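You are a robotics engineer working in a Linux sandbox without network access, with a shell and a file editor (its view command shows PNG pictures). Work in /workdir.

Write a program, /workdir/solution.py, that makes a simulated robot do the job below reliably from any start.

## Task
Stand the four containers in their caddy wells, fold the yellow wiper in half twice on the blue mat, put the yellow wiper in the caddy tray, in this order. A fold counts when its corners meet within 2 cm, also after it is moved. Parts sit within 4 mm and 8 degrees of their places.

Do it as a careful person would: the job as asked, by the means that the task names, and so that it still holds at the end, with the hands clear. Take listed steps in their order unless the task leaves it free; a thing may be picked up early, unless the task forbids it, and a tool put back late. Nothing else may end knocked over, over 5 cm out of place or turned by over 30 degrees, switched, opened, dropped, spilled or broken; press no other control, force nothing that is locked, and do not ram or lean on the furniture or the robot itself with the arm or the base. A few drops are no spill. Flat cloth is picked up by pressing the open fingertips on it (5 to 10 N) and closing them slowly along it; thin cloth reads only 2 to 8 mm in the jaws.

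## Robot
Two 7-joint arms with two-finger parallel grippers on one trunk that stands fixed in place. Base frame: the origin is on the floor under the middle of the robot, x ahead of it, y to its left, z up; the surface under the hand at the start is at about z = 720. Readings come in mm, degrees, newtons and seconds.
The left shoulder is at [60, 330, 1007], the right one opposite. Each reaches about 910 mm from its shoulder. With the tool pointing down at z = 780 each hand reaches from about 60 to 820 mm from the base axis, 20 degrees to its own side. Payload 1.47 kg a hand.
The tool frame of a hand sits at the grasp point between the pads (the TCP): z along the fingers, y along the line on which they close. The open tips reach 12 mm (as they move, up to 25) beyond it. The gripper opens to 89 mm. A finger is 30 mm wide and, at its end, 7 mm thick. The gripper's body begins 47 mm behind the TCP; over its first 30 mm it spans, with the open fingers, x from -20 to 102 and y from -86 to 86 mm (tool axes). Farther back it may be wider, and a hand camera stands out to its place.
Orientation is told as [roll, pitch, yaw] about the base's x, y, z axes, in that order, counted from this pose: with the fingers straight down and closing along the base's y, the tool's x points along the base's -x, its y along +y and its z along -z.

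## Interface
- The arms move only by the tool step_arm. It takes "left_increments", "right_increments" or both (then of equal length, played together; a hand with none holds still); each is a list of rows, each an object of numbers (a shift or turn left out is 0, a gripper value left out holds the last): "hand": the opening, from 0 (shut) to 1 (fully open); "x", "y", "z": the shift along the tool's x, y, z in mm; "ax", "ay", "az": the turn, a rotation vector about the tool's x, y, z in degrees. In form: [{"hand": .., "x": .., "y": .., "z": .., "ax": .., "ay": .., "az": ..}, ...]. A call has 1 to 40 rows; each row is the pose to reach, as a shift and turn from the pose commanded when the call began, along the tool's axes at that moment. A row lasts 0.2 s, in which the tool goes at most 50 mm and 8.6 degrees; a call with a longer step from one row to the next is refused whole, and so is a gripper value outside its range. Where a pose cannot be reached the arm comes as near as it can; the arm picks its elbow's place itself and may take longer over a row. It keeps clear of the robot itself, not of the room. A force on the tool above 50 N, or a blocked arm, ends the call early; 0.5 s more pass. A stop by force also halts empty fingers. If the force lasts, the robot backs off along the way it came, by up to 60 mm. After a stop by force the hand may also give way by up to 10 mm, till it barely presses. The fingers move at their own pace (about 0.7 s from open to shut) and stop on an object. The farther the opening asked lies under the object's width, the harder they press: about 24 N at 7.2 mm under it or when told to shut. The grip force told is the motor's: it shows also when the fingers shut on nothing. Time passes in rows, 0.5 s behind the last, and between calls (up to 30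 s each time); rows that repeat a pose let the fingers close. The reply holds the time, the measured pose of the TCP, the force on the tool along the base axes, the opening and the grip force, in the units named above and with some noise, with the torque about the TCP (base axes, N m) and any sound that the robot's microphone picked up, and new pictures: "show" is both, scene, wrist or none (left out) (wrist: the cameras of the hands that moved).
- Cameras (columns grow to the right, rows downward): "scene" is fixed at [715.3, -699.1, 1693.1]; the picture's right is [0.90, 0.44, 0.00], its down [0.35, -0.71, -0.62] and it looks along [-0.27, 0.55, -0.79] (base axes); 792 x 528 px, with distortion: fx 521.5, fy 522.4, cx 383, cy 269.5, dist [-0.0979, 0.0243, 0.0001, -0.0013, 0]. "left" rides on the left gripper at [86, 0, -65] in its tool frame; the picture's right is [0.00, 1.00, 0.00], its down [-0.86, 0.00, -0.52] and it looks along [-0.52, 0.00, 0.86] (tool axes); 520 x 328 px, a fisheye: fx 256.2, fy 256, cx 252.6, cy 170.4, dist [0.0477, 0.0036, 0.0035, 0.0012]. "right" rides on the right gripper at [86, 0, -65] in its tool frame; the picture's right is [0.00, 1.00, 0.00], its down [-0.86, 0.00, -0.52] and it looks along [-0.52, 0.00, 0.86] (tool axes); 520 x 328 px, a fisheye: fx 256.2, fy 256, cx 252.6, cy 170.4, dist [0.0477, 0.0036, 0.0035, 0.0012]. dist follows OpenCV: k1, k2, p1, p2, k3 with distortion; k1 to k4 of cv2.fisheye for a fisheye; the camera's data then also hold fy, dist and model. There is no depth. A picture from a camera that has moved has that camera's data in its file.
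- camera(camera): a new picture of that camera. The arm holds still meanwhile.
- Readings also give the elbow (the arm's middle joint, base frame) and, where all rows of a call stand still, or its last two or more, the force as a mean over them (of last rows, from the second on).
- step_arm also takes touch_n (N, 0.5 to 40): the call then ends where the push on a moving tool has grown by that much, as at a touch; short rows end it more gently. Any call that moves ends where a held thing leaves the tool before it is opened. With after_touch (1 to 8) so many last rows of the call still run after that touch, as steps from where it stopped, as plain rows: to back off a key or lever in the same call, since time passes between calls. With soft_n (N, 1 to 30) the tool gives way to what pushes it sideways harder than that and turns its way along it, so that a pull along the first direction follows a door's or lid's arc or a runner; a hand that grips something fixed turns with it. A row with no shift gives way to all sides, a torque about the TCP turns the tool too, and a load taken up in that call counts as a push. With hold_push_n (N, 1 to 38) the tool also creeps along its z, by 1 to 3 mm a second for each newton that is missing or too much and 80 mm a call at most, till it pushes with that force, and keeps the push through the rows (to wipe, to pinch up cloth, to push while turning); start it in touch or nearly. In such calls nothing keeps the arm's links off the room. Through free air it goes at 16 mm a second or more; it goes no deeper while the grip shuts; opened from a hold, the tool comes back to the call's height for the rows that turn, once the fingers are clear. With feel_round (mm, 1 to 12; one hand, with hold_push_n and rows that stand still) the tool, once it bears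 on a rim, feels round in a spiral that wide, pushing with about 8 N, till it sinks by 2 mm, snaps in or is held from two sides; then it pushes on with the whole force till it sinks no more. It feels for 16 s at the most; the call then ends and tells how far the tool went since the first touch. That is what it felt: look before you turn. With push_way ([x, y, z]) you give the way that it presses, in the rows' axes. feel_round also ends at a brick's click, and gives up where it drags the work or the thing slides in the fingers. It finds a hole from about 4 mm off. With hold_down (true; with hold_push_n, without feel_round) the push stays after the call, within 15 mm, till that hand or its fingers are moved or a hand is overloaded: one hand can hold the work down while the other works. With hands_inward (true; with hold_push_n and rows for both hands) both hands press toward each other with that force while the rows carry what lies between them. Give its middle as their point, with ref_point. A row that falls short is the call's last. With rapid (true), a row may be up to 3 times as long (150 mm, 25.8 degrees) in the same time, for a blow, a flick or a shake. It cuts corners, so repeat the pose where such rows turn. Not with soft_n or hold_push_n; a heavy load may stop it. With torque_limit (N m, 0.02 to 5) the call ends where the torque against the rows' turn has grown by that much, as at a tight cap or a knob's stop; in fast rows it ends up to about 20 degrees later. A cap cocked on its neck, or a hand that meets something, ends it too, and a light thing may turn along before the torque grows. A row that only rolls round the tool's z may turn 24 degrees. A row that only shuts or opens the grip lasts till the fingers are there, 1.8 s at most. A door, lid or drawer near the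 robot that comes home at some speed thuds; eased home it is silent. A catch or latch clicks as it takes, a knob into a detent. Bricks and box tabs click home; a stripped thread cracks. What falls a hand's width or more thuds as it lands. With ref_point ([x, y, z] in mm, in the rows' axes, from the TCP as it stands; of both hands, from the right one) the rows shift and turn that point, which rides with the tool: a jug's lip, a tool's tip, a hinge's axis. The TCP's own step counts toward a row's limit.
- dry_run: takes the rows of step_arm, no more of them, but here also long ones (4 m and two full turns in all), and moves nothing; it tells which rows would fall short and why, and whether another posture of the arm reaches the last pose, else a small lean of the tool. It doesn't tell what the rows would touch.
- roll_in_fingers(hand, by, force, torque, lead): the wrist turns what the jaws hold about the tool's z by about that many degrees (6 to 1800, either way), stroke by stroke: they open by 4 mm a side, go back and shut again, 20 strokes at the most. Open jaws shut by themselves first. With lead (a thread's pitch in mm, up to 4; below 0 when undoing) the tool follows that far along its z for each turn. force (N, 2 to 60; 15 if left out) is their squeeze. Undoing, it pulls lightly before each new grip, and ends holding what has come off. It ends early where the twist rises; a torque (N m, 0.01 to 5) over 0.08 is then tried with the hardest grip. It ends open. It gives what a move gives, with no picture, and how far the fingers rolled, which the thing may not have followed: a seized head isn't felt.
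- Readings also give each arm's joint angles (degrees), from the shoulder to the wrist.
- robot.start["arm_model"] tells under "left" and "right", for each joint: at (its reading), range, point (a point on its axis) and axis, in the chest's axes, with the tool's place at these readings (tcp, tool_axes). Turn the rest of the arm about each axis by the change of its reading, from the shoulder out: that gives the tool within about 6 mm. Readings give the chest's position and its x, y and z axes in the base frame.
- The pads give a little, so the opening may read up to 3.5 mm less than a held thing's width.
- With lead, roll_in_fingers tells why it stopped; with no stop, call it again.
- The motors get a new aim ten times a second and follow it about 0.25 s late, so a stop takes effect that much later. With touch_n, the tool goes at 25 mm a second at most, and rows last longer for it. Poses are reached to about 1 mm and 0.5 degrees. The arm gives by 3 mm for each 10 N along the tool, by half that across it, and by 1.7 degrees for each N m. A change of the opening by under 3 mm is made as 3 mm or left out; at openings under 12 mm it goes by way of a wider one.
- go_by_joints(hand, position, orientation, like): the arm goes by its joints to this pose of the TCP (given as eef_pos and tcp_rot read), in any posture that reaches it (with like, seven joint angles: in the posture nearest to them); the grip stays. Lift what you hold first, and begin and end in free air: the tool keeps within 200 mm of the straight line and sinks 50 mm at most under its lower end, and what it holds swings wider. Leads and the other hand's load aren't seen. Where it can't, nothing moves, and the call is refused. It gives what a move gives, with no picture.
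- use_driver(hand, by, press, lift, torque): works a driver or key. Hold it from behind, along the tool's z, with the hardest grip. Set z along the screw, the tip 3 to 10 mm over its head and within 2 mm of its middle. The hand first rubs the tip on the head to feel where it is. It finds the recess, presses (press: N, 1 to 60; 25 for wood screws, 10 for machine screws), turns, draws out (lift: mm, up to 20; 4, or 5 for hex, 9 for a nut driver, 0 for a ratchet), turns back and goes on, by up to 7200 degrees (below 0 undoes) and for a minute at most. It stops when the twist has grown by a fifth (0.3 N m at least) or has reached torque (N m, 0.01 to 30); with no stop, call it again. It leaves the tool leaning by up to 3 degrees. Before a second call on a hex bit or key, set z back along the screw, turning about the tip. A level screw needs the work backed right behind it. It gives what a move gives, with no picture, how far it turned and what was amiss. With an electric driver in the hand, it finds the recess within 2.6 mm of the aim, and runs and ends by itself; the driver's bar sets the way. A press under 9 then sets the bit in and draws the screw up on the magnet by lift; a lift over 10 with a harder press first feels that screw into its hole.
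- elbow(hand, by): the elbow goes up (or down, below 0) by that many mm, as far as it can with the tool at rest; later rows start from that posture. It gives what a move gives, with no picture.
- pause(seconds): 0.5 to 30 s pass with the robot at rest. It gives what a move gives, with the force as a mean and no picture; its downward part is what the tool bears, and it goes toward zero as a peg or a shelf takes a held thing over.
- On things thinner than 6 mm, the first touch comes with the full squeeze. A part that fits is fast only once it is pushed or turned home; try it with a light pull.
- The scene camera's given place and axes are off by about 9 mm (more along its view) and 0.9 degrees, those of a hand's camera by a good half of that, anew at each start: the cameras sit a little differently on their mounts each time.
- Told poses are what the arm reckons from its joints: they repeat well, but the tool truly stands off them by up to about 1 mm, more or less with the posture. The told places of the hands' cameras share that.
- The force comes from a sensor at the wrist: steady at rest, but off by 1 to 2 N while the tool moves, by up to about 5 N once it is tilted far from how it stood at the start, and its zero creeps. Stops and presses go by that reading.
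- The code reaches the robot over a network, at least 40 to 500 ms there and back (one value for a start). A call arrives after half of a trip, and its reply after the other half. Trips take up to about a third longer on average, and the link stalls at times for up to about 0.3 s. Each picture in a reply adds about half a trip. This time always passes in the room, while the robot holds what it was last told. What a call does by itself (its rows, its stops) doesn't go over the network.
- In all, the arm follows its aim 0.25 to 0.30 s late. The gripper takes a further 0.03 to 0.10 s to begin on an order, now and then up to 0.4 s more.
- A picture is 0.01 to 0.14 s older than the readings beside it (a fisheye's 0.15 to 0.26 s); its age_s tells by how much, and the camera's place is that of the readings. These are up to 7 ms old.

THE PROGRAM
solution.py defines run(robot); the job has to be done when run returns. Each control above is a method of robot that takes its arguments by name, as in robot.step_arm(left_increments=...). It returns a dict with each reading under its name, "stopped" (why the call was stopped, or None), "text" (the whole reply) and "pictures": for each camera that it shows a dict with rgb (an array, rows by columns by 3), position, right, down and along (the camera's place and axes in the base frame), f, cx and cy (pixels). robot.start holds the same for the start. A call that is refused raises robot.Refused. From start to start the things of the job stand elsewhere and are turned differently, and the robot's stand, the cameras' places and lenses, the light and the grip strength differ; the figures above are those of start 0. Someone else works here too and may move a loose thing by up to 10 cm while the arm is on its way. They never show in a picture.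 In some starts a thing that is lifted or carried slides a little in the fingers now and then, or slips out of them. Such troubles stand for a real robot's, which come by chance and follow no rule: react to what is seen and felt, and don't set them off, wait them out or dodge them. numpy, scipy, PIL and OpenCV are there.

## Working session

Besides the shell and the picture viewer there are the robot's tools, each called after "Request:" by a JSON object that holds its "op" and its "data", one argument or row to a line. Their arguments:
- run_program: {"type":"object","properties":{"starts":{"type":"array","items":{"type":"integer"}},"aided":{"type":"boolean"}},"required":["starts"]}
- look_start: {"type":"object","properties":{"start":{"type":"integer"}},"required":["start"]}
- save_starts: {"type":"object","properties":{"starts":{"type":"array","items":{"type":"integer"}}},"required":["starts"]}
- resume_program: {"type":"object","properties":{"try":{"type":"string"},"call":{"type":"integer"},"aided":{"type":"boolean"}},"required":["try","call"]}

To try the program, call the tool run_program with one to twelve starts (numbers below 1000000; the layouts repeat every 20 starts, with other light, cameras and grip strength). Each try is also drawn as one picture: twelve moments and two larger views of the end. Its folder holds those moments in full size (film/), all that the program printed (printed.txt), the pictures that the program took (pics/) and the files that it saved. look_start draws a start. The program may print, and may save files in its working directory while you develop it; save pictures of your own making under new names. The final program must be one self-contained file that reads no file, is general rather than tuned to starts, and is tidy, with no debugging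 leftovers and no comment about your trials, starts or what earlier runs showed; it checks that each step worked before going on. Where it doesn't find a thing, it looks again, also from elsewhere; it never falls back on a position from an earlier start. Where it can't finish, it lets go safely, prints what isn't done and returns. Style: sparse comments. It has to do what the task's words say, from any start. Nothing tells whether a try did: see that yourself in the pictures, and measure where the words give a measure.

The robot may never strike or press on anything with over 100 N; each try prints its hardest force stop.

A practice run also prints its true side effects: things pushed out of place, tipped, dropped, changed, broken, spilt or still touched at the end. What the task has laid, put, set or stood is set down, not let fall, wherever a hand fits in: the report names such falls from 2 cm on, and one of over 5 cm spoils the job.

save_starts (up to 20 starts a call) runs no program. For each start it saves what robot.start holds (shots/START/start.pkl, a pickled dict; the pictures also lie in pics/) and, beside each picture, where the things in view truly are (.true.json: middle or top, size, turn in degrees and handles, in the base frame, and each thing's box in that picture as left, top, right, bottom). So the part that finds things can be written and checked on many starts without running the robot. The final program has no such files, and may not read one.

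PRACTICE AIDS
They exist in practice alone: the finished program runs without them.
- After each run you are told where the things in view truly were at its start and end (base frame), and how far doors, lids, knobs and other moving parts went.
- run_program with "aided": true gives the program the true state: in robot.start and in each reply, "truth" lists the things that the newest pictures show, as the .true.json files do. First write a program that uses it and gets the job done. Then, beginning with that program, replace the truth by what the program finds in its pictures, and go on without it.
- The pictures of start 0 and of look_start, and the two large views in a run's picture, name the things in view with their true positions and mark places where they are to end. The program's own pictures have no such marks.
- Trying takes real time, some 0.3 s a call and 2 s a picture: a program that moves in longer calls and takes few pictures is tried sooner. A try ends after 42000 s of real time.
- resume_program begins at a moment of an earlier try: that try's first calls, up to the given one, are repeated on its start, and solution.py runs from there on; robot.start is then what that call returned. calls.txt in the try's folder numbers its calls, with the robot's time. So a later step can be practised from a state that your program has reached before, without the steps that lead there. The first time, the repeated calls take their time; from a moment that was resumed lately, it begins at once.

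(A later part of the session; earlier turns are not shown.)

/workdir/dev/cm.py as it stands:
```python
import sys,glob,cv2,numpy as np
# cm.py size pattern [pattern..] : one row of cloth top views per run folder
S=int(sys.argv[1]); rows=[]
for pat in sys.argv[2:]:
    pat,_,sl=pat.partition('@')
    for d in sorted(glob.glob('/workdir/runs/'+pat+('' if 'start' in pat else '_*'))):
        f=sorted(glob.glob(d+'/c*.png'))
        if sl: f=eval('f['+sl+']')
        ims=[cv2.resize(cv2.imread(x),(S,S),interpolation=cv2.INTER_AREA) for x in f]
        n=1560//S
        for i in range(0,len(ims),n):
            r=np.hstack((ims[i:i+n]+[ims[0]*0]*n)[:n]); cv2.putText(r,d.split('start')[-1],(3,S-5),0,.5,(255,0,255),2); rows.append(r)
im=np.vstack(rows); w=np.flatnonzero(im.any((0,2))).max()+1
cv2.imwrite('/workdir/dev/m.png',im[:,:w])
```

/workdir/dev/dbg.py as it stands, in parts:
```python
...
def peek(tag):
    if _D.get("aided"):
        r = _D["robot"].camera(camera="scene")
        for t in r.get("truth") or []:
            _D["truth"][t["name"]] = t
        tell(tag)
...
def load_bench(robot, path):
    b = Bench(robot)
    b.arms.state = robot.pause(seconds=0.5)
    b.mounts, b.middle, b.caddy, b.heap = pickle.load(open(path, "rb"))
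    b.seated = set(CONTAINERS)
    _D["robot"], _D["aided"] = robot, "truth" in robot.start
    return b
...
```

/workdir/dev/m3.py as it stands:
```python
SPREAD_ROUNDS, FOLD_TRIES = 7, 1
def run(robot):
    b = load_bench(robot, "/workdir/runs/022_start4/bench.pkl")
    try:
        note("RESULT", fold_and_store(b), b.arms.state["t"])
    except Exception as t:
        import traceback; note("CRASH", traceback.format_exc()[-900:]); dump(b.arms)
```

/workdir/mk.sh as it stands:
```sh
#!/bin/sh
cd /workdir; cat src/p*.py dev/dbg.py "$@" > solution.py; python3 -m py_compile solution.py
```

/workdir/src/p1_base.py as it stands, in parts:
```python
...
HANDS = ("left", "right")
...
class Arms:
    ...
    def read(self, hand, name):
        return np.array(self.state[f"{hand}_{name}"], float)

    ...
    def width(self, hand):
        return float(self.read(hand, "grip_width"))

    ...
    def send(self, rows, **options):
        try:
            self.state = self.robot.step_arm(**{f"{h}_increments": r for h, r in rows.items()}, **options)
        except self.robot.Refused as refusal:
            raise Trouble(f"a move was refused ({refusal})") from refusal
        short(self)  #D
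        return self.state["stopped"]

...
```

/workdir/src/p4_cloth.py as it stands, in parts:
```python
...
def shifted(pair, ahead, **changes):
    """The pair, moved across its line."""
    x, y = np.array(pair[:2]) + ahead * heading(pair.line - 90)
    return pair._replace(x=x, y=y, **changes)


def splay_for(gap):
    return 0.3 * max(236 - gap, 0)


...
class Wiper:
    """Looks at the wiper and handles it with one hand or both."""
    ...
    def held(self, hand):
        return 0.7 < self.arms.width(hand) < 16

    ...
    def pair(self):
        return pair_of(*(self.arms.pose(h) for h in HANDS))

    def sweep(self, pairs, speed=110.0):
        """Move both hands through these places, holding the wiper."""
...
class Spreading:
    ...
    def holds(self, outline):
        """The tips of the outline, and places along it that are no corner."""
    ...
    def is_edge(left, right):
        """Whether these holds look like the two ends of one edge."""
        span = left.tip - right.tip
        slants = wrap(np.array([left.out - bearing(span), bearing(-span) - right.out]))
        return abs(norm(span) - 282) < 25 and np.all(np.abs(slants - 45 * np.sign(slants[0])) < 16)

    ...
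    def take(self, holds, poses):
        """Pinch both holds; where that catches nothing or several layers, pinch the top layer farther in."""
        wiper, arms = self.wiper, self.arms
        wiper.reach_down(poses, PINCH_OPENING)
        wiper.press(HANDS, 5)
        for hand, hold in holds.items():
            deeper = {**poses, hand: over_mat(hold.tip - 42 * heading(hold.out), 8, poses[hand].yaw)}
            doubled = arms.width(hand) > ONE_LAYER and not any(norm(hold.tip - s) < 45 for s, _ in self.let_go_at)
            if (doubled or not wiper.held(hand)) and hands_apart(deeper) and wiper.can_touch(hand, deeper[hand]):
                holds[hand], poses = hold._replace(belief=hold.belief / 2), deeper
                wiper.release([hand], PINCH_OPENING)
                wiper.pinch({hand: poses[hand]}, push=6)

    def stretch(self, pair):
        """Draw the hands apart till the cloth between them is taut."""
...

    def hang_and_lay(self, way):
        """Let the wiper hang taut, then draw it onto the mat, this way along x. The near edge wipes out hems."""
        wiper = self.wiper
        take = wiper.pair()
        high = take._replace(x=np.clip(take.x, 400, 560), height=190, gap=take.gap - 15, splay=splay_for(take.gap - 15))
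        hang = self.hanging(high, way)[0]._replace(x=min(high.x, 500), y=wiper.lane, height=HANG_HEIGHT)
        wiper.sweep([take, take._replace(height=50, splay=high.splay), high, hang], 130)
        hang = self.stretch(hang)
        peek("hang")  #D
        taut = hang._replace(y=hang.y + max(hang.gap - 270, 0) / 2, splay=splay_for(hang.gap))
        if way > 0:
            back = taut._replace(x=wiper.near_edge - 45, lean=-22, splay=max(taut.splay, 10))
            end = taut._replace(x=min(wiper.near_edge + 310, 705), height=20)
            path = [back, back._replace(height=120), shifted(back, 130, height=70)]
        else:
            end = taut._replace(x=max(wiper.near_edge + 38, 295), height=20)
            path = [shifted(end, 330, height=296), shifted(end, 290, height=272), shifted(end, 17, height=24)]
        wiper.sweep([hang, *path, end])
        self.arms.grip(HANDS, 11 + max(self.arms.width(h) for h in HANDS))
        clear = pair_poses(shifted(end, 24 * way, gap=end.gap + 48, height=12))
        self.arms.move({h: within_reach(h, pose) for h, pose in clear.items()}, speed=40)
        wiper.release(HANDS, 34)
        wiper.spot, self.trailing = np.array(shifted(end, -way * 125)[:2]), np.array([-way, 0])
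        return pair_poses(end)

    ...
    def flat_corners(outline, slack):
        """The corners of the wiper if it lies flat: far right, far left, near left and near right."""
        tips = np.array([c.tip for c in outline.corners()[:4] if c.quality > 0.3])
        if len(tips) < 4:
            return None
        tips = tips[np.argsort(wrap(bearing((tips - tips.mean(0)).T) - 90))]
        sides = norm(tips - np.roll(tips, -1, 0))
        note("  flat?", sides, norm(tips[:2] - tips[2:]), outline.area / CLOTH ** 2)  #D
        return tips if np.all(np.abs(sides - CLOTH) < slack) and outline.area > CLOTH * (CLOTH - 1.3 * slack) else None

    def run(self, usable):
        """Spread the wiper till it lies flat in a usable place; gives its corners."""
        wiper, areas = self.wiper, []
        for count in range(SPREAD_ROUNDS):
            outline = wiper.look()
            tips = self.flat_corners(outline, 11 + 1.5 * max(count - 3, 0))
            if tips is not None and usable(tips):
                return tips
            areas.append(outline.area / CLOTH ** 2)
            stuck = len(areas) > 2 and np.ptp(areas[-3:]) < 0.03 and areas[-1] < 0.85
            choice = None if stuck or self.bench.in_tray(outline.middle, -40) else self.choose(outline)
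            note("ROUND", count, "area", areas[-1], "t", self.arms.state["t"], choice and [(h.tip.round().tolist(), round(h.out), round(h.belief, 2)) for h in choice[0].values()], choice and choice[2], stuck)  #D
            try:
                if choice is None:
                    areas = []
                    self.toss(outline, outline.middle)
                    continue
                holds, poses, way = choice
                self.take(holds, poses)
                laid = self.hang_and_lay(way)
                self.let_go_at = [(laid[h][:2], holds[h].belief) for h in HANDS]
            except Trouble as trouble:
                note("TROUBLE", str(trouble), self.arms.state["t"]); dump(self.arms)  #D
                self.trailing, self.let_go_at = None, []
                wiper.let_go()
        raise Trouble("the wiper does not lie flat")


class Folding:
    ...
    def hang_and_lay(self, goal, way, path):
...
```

```bash
cd /workdir; cat runs/106_start4/log.txt | sed 's/np.float64//g' | cut -c1-220 && python3 dev/cm.py 310 106
```

```text
  T v1 run [[439,111,721],[511,81,739],[327,-43,721],[357,141,721]] d [80,223,186,87,190,166] 0.33
ROUND 0 area 0.31 t 240.60 [([358.0, 139.0], 91, (0.91)), ([342.0, -78.0], -109, (0.55))] 1 False
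  press {'left': (2.3, 746.0), 'right': (2.3, 746.5)}
  stretch 212.01 3.90 0.25
  T hang [[375,172,779],[422,28,810],[406,-5,1007],[403,215,1050]] d [155,200,224,276,290,305] 0.10
  T v2 run [[333,209,721],[358,37,721],[566,0,724],[577,229,729]] d [174,211,229,245,313,291] 0.68
ROUND 1 area 0.67 t 281.60 [([335.0, 209.0], 142, 1), ([362.0, -19.0], -130, (0.93))] 1 False
  press {'left': (2.3, 745.9), 'right': (3.2, 746.7)}
  press {'right': (6.1, 747.8)}
  stretch 188.22 4.30 1.00
  T hang [[403,193,1027],[397,28,999],[396,-8,893],[413,171,799]] d [167,112,203,229,242,246] 0.11
  T v3 run [[567,159,728],[576,0,724],[505,-8,727],[374,158,721]] d [159,72,212,193,178,256] 0.49
ROUND 2 area 0.47 t 343.30 [([377.0, 157.0], 139, 1), ([595.0, 27.0], 33, 0.0)] 1 False
  press {'left': (2.3, 745.8), 'right': (2.9, 751.7)}
  stretch 263.99 1.50 0.15
  T hang [[521,69,989],[447,-70,936],[503,72,824],[489,241,1033]] d [166,189,269,180,166,328] 0.18
  T v4 run [[605,74,722],[520,-102,727],[387,42,728],[612,224,721]] d [196,196,289,150,220,339] 0.57
  T v5 run [[605,74,722],[520,-102,727],[387,42,728],[612,224,721]] d [196,196,289,150,220,339] 0.57
ROUND 3 area 0.55 t 393.40 [([612.0, 224.0], 63, (0.72)), ([387.0, 45.0], 172, 1)] 1 False
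  press {'left': (2.3, 744.5), 'right': (2.3, 746.0)}
  stretch 259.16 5.55 1.75
  T hang [[501,246,791],[515,-31,793],[500,-27,1056],[505,233,1032]] d [277,263,261,241,380,356] 0.11
  T v6 run [[354,236,721],[373,-56,721],[563,-39,742],[542,232,723]] d [293,192,272,188,346,334] 0.74
ROUND 4 area 0.73 t 438.80 [([356.0, 238.0], 132, 1), ([375.0, -56.0], -125, (0.92))] -1 False
  press {'left': (2.3, 745.9), 'right': (2.0, 746.1)}
  stretch 275.32 1.70 -0.20
  T hang [[391,246,1033],[395,-43,1041],[427,-27,770],[432,262,794]] d [289,273,290,243,381,394] 0.16
  T v7 run [[293,241,722],[296,-47,721],[583,-44,723],[578,248,738]] d [288,287,292,286,407,408] 0.96
  flat? [296.4 285.3 290.1 286.2] [407.1 411.8] 0.94
ROUND 5 area 0.94 t 473.20 [([580.0, 254.0], 49, (0.97)), ([585.0, -43.0], -45, 1)] 1 False
  press {'left': (0.9, 744.6), 'right': (2.9, 746.0)}
  SHORT stopped in row 3 (left hand): the held thing left the tool; the commanded pose is now the measured one [[569, 242, 803, 229, 0, 0], [576, -33, 802, 315, 0, 0]] t 491.60
TROUBLE the wiper slipped out 491.60
  DUMP  stopped in row 3 (left hand): the held thing left the tool; the commanded pose is now the measured one ['stopped in row 3 (left hand): the held thing left the tool; the commanded pose is now the measured one']
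     left [569.2 242.3 803.  228.8   0.    0. ] [ 22.1  22.6 -12.9 117.2   7.5  41.   53.4] [ 212.1  280.8 1257.9] 0.00
     right [575.7 -32.8 802.5 314.9   0.1  -0.2] [  9.   38.   25.3  95.6 -19.7  51.1 -92.7] [ 272.2 -274.  1208.8] 2.90
  T v8 run [[297,231,722],[324,-63,721],[587,17,722],[589,226,727]] d [295,275,209,292,360,392] 0.86
  T v9 run [[297,231,722],[324,-63,721],[587,17,722],[589,226,727]] d [295,275,209,292,360,392] 0.86
  flat? [208.2 289.9 294.9 271. ] [359.5 387.8] 0.84
ROUND 6 area 0.84 t 512.80 [([299.0, 231.0], 138, (0.68)), ([328.0, -63.0], -123, (0.92))] -1 False
  press {'left': (2.3, 745.9), 'right': (2.3, 746.2)}
  stretch 274.82 2.65 -0.25
  T hang [[393,245,1031],[391,-46,1035],[409,-20,767],[419,265,790]] d [291,270,286,243,374,397] 0.12
TROUBLE the wiper does not lie flat 542.60
  DUMP  None []
     left [292.7 256.9 899.4 134.9  -7.9   4.1] [ 15.4 -34.3   2.  157.6   1.1  65.6 -28.4] [ -58.   361.1 1278.9] 34.50
     right [288.4 -58.2 900.5 225.2   0.1  -0.3] [  3.6 -24.   44.7 145.4  21.   54.  -12.1] [ -26.9 -298.  1290.2] 34.50
RESULT False 548.50
```

View /workdir/dev/m.png

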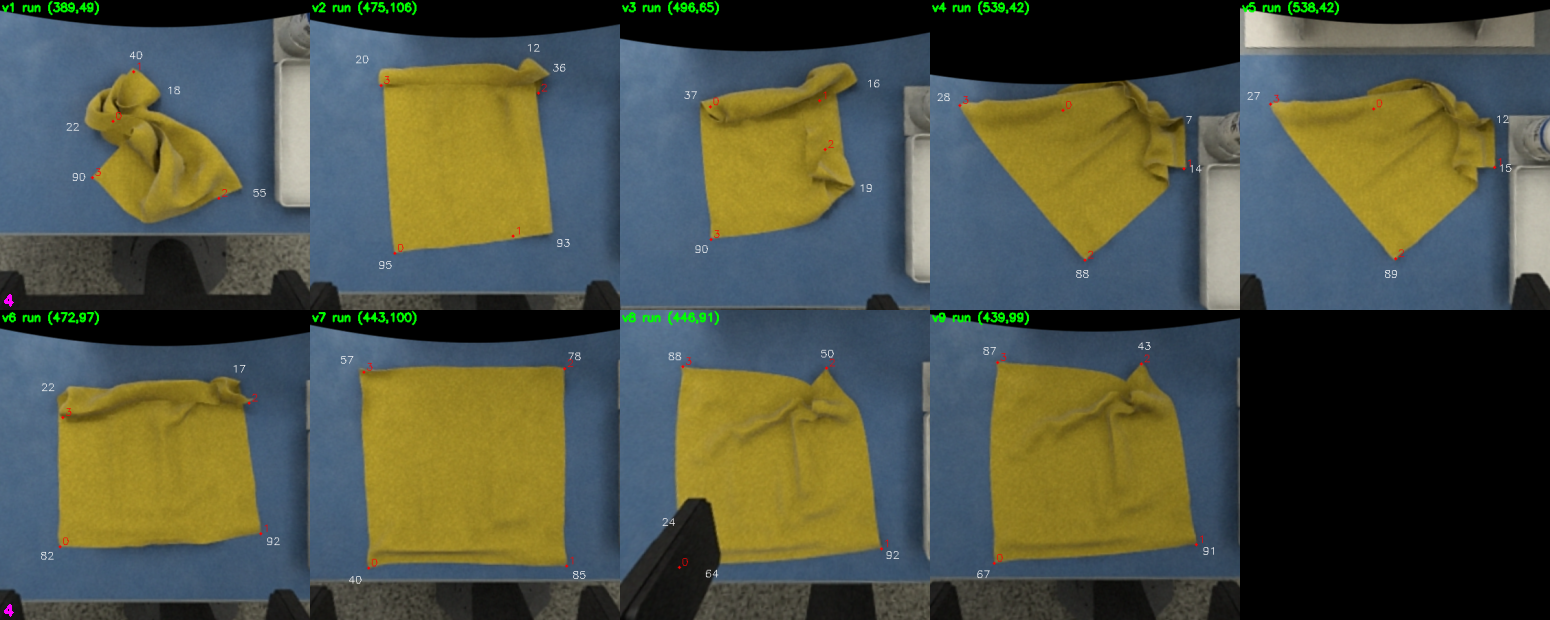

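```bash
cd /workdir && python3 - <<'E'
p='src/p4_cloth.py'; s=open(p).read()
s=s.replace("np.all(np.abs(slants - 45 * np.sign(slants[0])) < 16)","np.all(np.abs(slants - 45 * np.sign(slants[0])) < 24)")
s=s.replace("def hang_and_lay(self, way):\n        \"\"\"Let the wiper hang taut, then","def hang_and_lay(self, way, edge):\n        \"\"\"Let the wiper hang taut, then")
s=s.replace("""        high = take._replace(x=np.clip(take.x, 400, 560), height=190, gap=take.gap - 15, splay=splay_for(take.gap - 15))
""","""        gap = 264 if edge else take.gap - 15
        high = take._replace(x=np.clip(take.x, 400, 560), height=190, gap=gap, splay=splay_for(gap))
""")
s=s.replace("""        hang = self.stretch(hang)
        peek("hang")""","""        hang = hang if edge else self.stretch(hang)
        peek("hang")""")
s=s.replace("laid = self.hang_and_lay(way)","laid = self.hang_and_lay(way, self.is_edge(*holds.values()) and wiper.pair().gap > 262)")
s=s.replace("self.flat_corners(outline, 11 + 1.5 * max(count - 3, 0))","self.flat_corners(outline, 13 + 1.5 * max(count - 3, 0))").replace("CLOTH - 1.3 * slack","CLOTH - 1.6 * slack")
s=s.replace("""if (doubled or not wiper.held(hand)) and""","""if (doubled or arms.width(hand) < 1.3) and""")
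open(p,'w').write(s)
E
./mk.sh dev/m3.py; grep camera runs/106_start4/calls.txt | tail -6
```

```text
214 439.0 s camera
223 455.7 s camera
231 473.4 s camera
248 510.7 s camera
250 513.0 s camera
259 529.4 s camera
```

Request:
{"op": "resume_program", "data": {
  "try": "106_start4",
  "call": 214,
  "aided": true
}}

```text
start 4: the program ran to its end; ended at 829 s after 163 calls; force stops 0; side effects: none; picture: runs/107_start4/film.png
truly, at the start (base frame, mm): rinse bottle middle [343.0, 574.0, 790.0], turned -36.0 degrees; swab canister middle [376.0, 434.0, 773.0], turned 156.0 degrees; duster can middle [426.0, 246.0, 782.0], turned -12.0 degrees; lens fluid vial middle [636.0, 189.0, 764.0], turned 6.0 degrees; yellow wiper middle [407.0, 59.0, 734.0], its own corners [[439.0, 111.0, 721.0], [511.0, 81.0, 739.0], [327.0, -43.0, 721.0], [357.0, 141.0, 721.0]], 33% lying open; blue mat top [480.0, 70.0, 720.0], turned -90.0 degrees; caddy tray top [420.0, -240.0, 724.0], turned -90.0 degrees; wipe-down caddy middle [456.0, -240.0, 737.0], turned -90.0 degrees; laser line leaflet middle [791.0, 50.0, 853.0], turned 90.0 degrees
truly, at the end (base frame, mm): rinse bottle middle [561.0, -158.0, 794.0], turned -37.0 degrees; swab canister middle [560.0, -335.0, 777.0], turned 156.0 degrees; duster can middle [561.0, -276.0, 786.0], turned -11.0 degrees; lens fluid vial middle [560.0, -220.0, 768.0], turned 7.0 degrees; yellow wiper middle [420.0, 74.0, 724.0], its own corners [[294.0, 228.0, 721.0], [301.0, -40.0, 721.0], [483.0, -78.0, 724.0], [525.0, 206.0, 726.0]], 75% lying open; blue mat top [480.0, 70.0, 720.0], turned -90.0 degrees; caddy tray top [420.0, -240.0, 724.0], turned -90.0 degrees; wipe-down caddy middle [456.0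, -240.0, 737.0], turned -90.0 degrees
```

```bash
cd /workdir; cat runs/107_start4/log.txt | sed 's/np.float64//g' | cut -c1-220 && python3 dev/cm.py 310 107
```

```text
  T v1 run [[354,236,721],[373,-56,721],[563,-39,742],[542,232,723]] d [293,192,272,188,346,334] 0.74
  T v2 run [[354,236,721],[373,-56,721],[563,-39,742],[542,232,723]] d [293,192,272,188,346,334] 0.74
ROUND 0 area 0.74 t 443.80 [([355.0, 239.0], 133, (0.74)), ([376.0, -56.0], -124, (0.93))] -1 False
  press {'left': (2.3, 746.1), 'right': (2.3, 745.8)}
  T hang [[391,240,1029],[392,-40,1028],[414,-28,767],[412,254,789]] d [280,262,283,241,375,379] 0.13
  T v3 run [[296,238,721],[297,-43,721],[581,-46,723],[580,245,738]] d [281,284,291,285,402,404] 0.92
  flat? [296.3 284.5 282.9 282.7] [402.9 407.7] 0.90
ROUND 1 area 0.90 t 481.00 [([582.0, 251.0], 49, 1), ([583.0, -45.0], -47, 1)] 1 False
  press {'left': (1.2, 744.3), 'right': (2.9, 745.8)}
  press {'left': (6.4, 746.2)}
  stretch 260.89 2.20 -0.25
  T hang [[517,243,779],[513,-31,787],[506,-37,1033],[519,232,1015]] d [274,246,270,236,378,348] 0.12
  T v4 run [[339,274,721],[316,-23,721],[597,-42,721],[621,237,721]] d [298,282,280,284,408,401] 0.92
  flat? [280.9 278.9 296.2 279.4] [406.1 396.6] 0.91
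ROUND 2 area 0.91 t 543.70 [([340.0, 273.0], 129, (0.87)), ([320.0, -23.0], -134, 1)] -1 False
  press {'left': (2.3, 746.1), 'right': (2.0, 745.9)}
  T hang [[391,240,1028],[393,-39,1038],[436,-33,769],[400,240,783]] d [279,272,276,245,379,378] 0.19
  T v5 run [[296,239,721],[299,-47,722],[530,-52,728],[524,240,721]] d [286,231,292,228,373,365] 0.85
  flat? [295.9 256.3 287.6 254.4] [392.7 382.6] 0.83
ROUND 3 area 0.83 t 579.80 [([554.0, 242.0], 47, 1), ([557.0, -54.0], -49, 1)] 1 False
  press {'left': (10.7, 746.1), 'right': (2.9, 746.4)}
  press {'left': (7.2, 747.1)}
  stretch 249.65 2.00 -0.40
  T hang [[525,257,822],[501,-15,807],[498,-33,1006],[511,248,1020]] d [273,200,282,199,345,339] 0.15
  T v6 run [[389,298,721],[348,4,721],[566,-23,724],[600,257,724]] d [297,220,282,215,367,357] 0.83
  flat? [300.1 250.3 295.6 247.3] [385.6 390.5] 0.83
ROUND 4 area 0.83 t 640.50 [([390.0, 297.0], 126, (0.92)), ([352.0, 4.0], -138, 1)] -1 False
  press {'left': (2.3, 746.0), 'right': (0.0, 745.7)}
  press {'right': (7.2, 746.8)}
  stretch 262.52 1.55 -0.45
  T hang [[391,240,1031],[375,-37,998],[399,-57,798],[412,212,782]] d [279,202,270,251,378,332] 0.14
  T v7 run [[299,236,721],[313,-46,721],[485,-80,724],[528,203,725]] d [282,175,286,231,367,329] 0.77
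  flat? [303.2 256.9 283.8 216.6] [388.4 363.9] 0.75
ROUND 5 area 0.75 t 697.30 [([556.0, 207.0], 40, 1), ([509.0, -93.0], -62, (0.8))] 1 False
  press {'left': (4.3, 745.5), 'right': (3.2, 746.2)}
  press {'left': (2.3, 747.8)}
  press {'right': (6.7, 747.3)}
  stretch 241.86 1.45 -0.20
  T hang [[515,253,829],[510,-35,833],[518,-35,989],[506,249,1002]] d [288,156,285,173,329,331] 0.14
  T v8 run [[389,269,721],[376,-28,722],[571,-34,724],[610,250,723]] d [297,195,287,222,353,363] 0.82
ROUND 6 area 0.81 t 768.20 [([391.0, 269.0], 127, (0.87)), ([378.0, -28.0], -134, 1)] -1 False
  press {'left': (2.3, 746.1), 'right': (0.0, 745.9)}
  press {'right': (2.3, 746.7)}
  stretch 248.36 1.45 -0.20
  T hang [[396,231,1030],[382,-50,1001],[381,-51,802],[427,210,785]] d [283,199,266,248,363,341] 0.13
TROUBLE the wiper does not lie flat 819.10
  DUMP  None []
     left [291.9 243.9 900.1 134.8  -7.1   3.3] [ 62.  -44.  -39.2 156.5 -25.8  70.7  -0.7] [   7.   500.1 1246. ] 33.60
     right [288.7 -44.4 899.9 225.1   0.   -0.2] [ 51.4 -14.9  -0.2 144.1   0.2  50.7   6. ] [  45.  -348.9 1304.1] 34.50
RESULT False 828.60
```

View /workdir/dev/m.png

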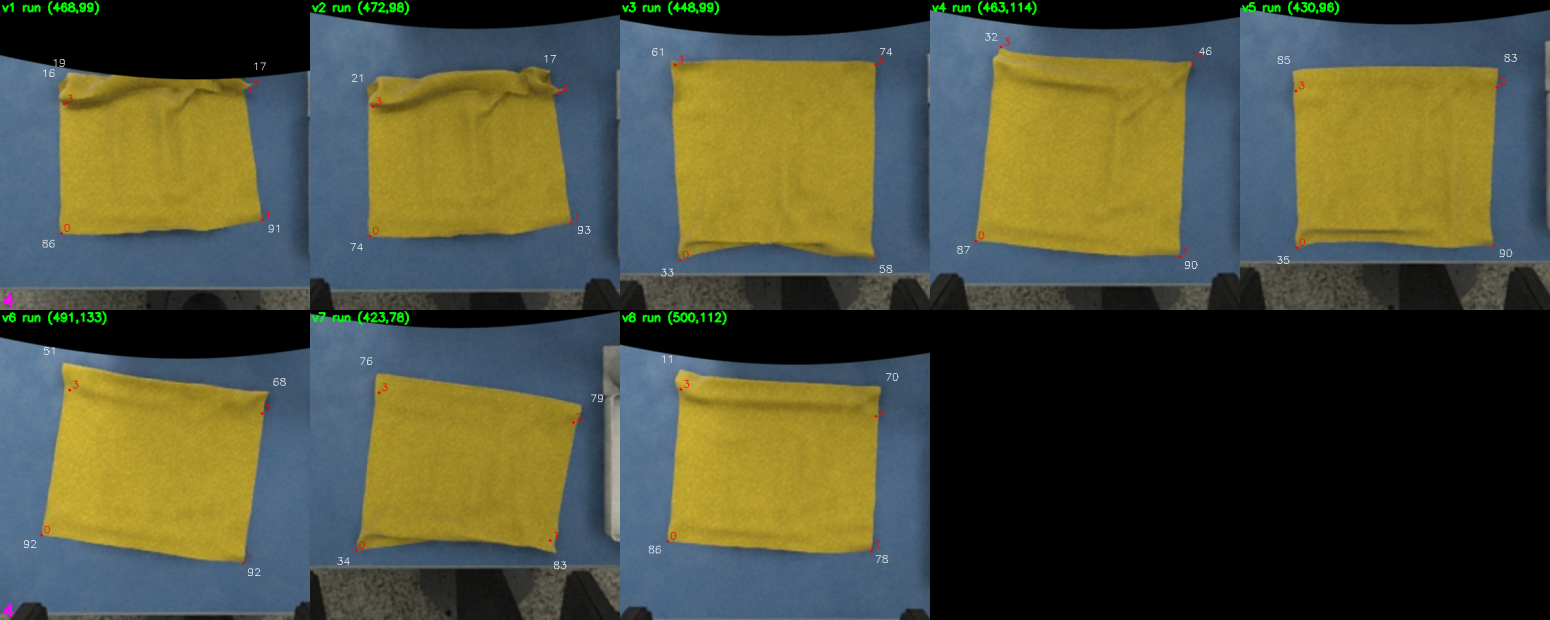

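```bash
cd /workdir && grep camera runs/107_start4/calls.txt | tail -15 | tr '\n' ';'
cat > dev/m4.py <<'E'
def run(robot):
    b = load_bench(robot, "/workdir/runs/022_start4/bench.pkl")
    w = Wiper(b); arms = b.arms
    peek("start")
    for s in (1, 3, 8, 20):
        robot.pause(seconds=s); peek("pause %d" % s)
    for k in range(2):
        rows = [{"z": z} for z in (-50., -100., -20., 0., -100., -20., 0., -100., 0., 0.)]
        arms.send({h: rows for h in HANDS}, rapid=True); robot.pause(seconds=1); peek("shake")
    p = w.pair()
    back = p._replace(x=w.near_edge - 45, lean=-22, splay=10)
    w.sweep([p, back, back._replace(height=120)]); peek("low")
    w.sweep([back._replace(height=120), shifted(back, 110, height=150), shifted(back, 180, height=312)]); peek("wiped")
E
./mk.sh dev/m4.py
```

```text
217 442.0 s camera;219 443.9 s camera;226 462.8 s camera;234 481.2 s camera;250 521.7 s camera;258 543.9 s camera;265 561.9 s camera;273 580.0 s camera;289 618.3 s camera;297 640.7 s camera;313 679.1 s camera;321 697.5 s camera;344 745.0 s camera;352 768.4 s camera;367 806.3 s camera;
```

Request:
{"op": "resume_program", "data": {
  "try": "107_start4",
  "call": 226,
  "aided": true
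}}

```text
start 4: the program ran to its end; ended at 518 s after 20 calls; force stops 0; side effects: wk wiper is still touched; picture: runs/108_start4/film.png
truly, at the start (base frame, mm): rinse bottle middle [343.0, 574.0, 790.0], turned -36.0 degrees; swab canister middle [376.0, 434.0, 773.0], turned 156.0 degrees; duster can middle [426.0, 246.0, 782.0], turned -12.0 degrees; lens fluid vial middle [636.0, 189.0, 764.0], turned 6.0 degrees; yellow wiper middle [407.0, 59.0, 734.0], its own corners [[439.0, 111.0, 721.0], [511.0, 81.0, 739.0], [327.0, -43.0, 721.0], [357.0, 141.0, 721.0]], 33% lying open; blue mat top [480.0, 70.0, 720.0], turned -90.0 degrees; caddy tray top [420.0, -240.0, 724.0], turned -90.0 degrees; wipe-down caddy middle [456.0, -240.0, 737.0], turned -90.0 degrees; laser line leaflet middle [791.0, 50.0, 853.0], turned 90.0 degrees
truly, at the end (base frame, mm): rinse bottle middle [561.0, -158.0, 794.0], turned -37.0 degrees; swab canister middle [560.0, -335.0, 777.0], turned 156.0 degrees; duster can middle [561.0, -276.0, 786.0], turned -11.0 degrees; lens fluid vial middle [560.0, -220.0, 768.0], turned 7.0 degrees; yellow wiper middle [430.0, 104.0, 912.0], its own corners [[402.0, 241.0, 1035.0], [403.0, -41.0, 1033.0], [407.0, -32.0, 766.0], [406.0, 255.0, 783.0]], 13% lying open; blue mat top [480.0, 70.0, 720.0], turned -90.0 degrees; caddy tray top [420.0, -240.0, 724.0], turned -90.0 degrees; wipe-down caddy middle [456.0, -240.0, 737.0], turned -90.0 degrees
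```

```bash
cd /workdir; cat runs/108_start4/log.txt | cut -c1-220; python3 - <<'E'
import cv2,glob,numpy as np
f=sorted(glob.glob('/workdir/runs/108_*/pics/*scene*.png'))
ims=[cv2.resize(cv2.imread(f[i])[150:350,300:470],None,fx=2.3,fy=2.3,interpolation=cv2.INTER_CUBIC) for i in (-9,-5,-3,-1)]
cv2.imwrite('/workdir/dev/m.png',np.hstack(ims))
E
```

```text
  T start [[392,241,1029],[392,-40,1028],[413,-28,767],[431,259,791]] d [281,262,289,242,376,384] 0.13
  T pause 1 [[392,241,1029],[392,-40,1028],[416,-28,767],[432,259,791]] d [281,262,288,242,376,384] 0.13
  T pause 3 [[392,241,1029],[392,-40,1028],[416,-29,767],[432,259,791]] d [281,262,289,242,377,384] 0.13
  T pause 8 [[392,241,1029],[392,-40,1028],[416,-29,767],[432,259,791]] d [281,262,289,242,377,384] 0.13
  T pause 20 [[392,241,1029],[392,-40,1028],[416,-29,767],[432,259,791]] d [281,262,289,242,377,384] 0.13
  T shake [[392,241,1029],[393,-40,1028],[415,-28,766],[430,260,791]] d [281,263,289,242,377,384] 0.14
  T shake [[392,241,1029],[393,-40,1028],[412,-28,766],[429,260,790]] d [281,263,289,243,377,385] 0.14
  T low [[222,240,842],[223,-41,839],[226,-30,573],[243,256,595]] d [281,266,287,248,381,385] 0.13
  T wiped [[402,241,1035],[403,-41,1033],[384,-23,767],[396,248,784]] d [282,267,272,251,377,382] 0.14
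```

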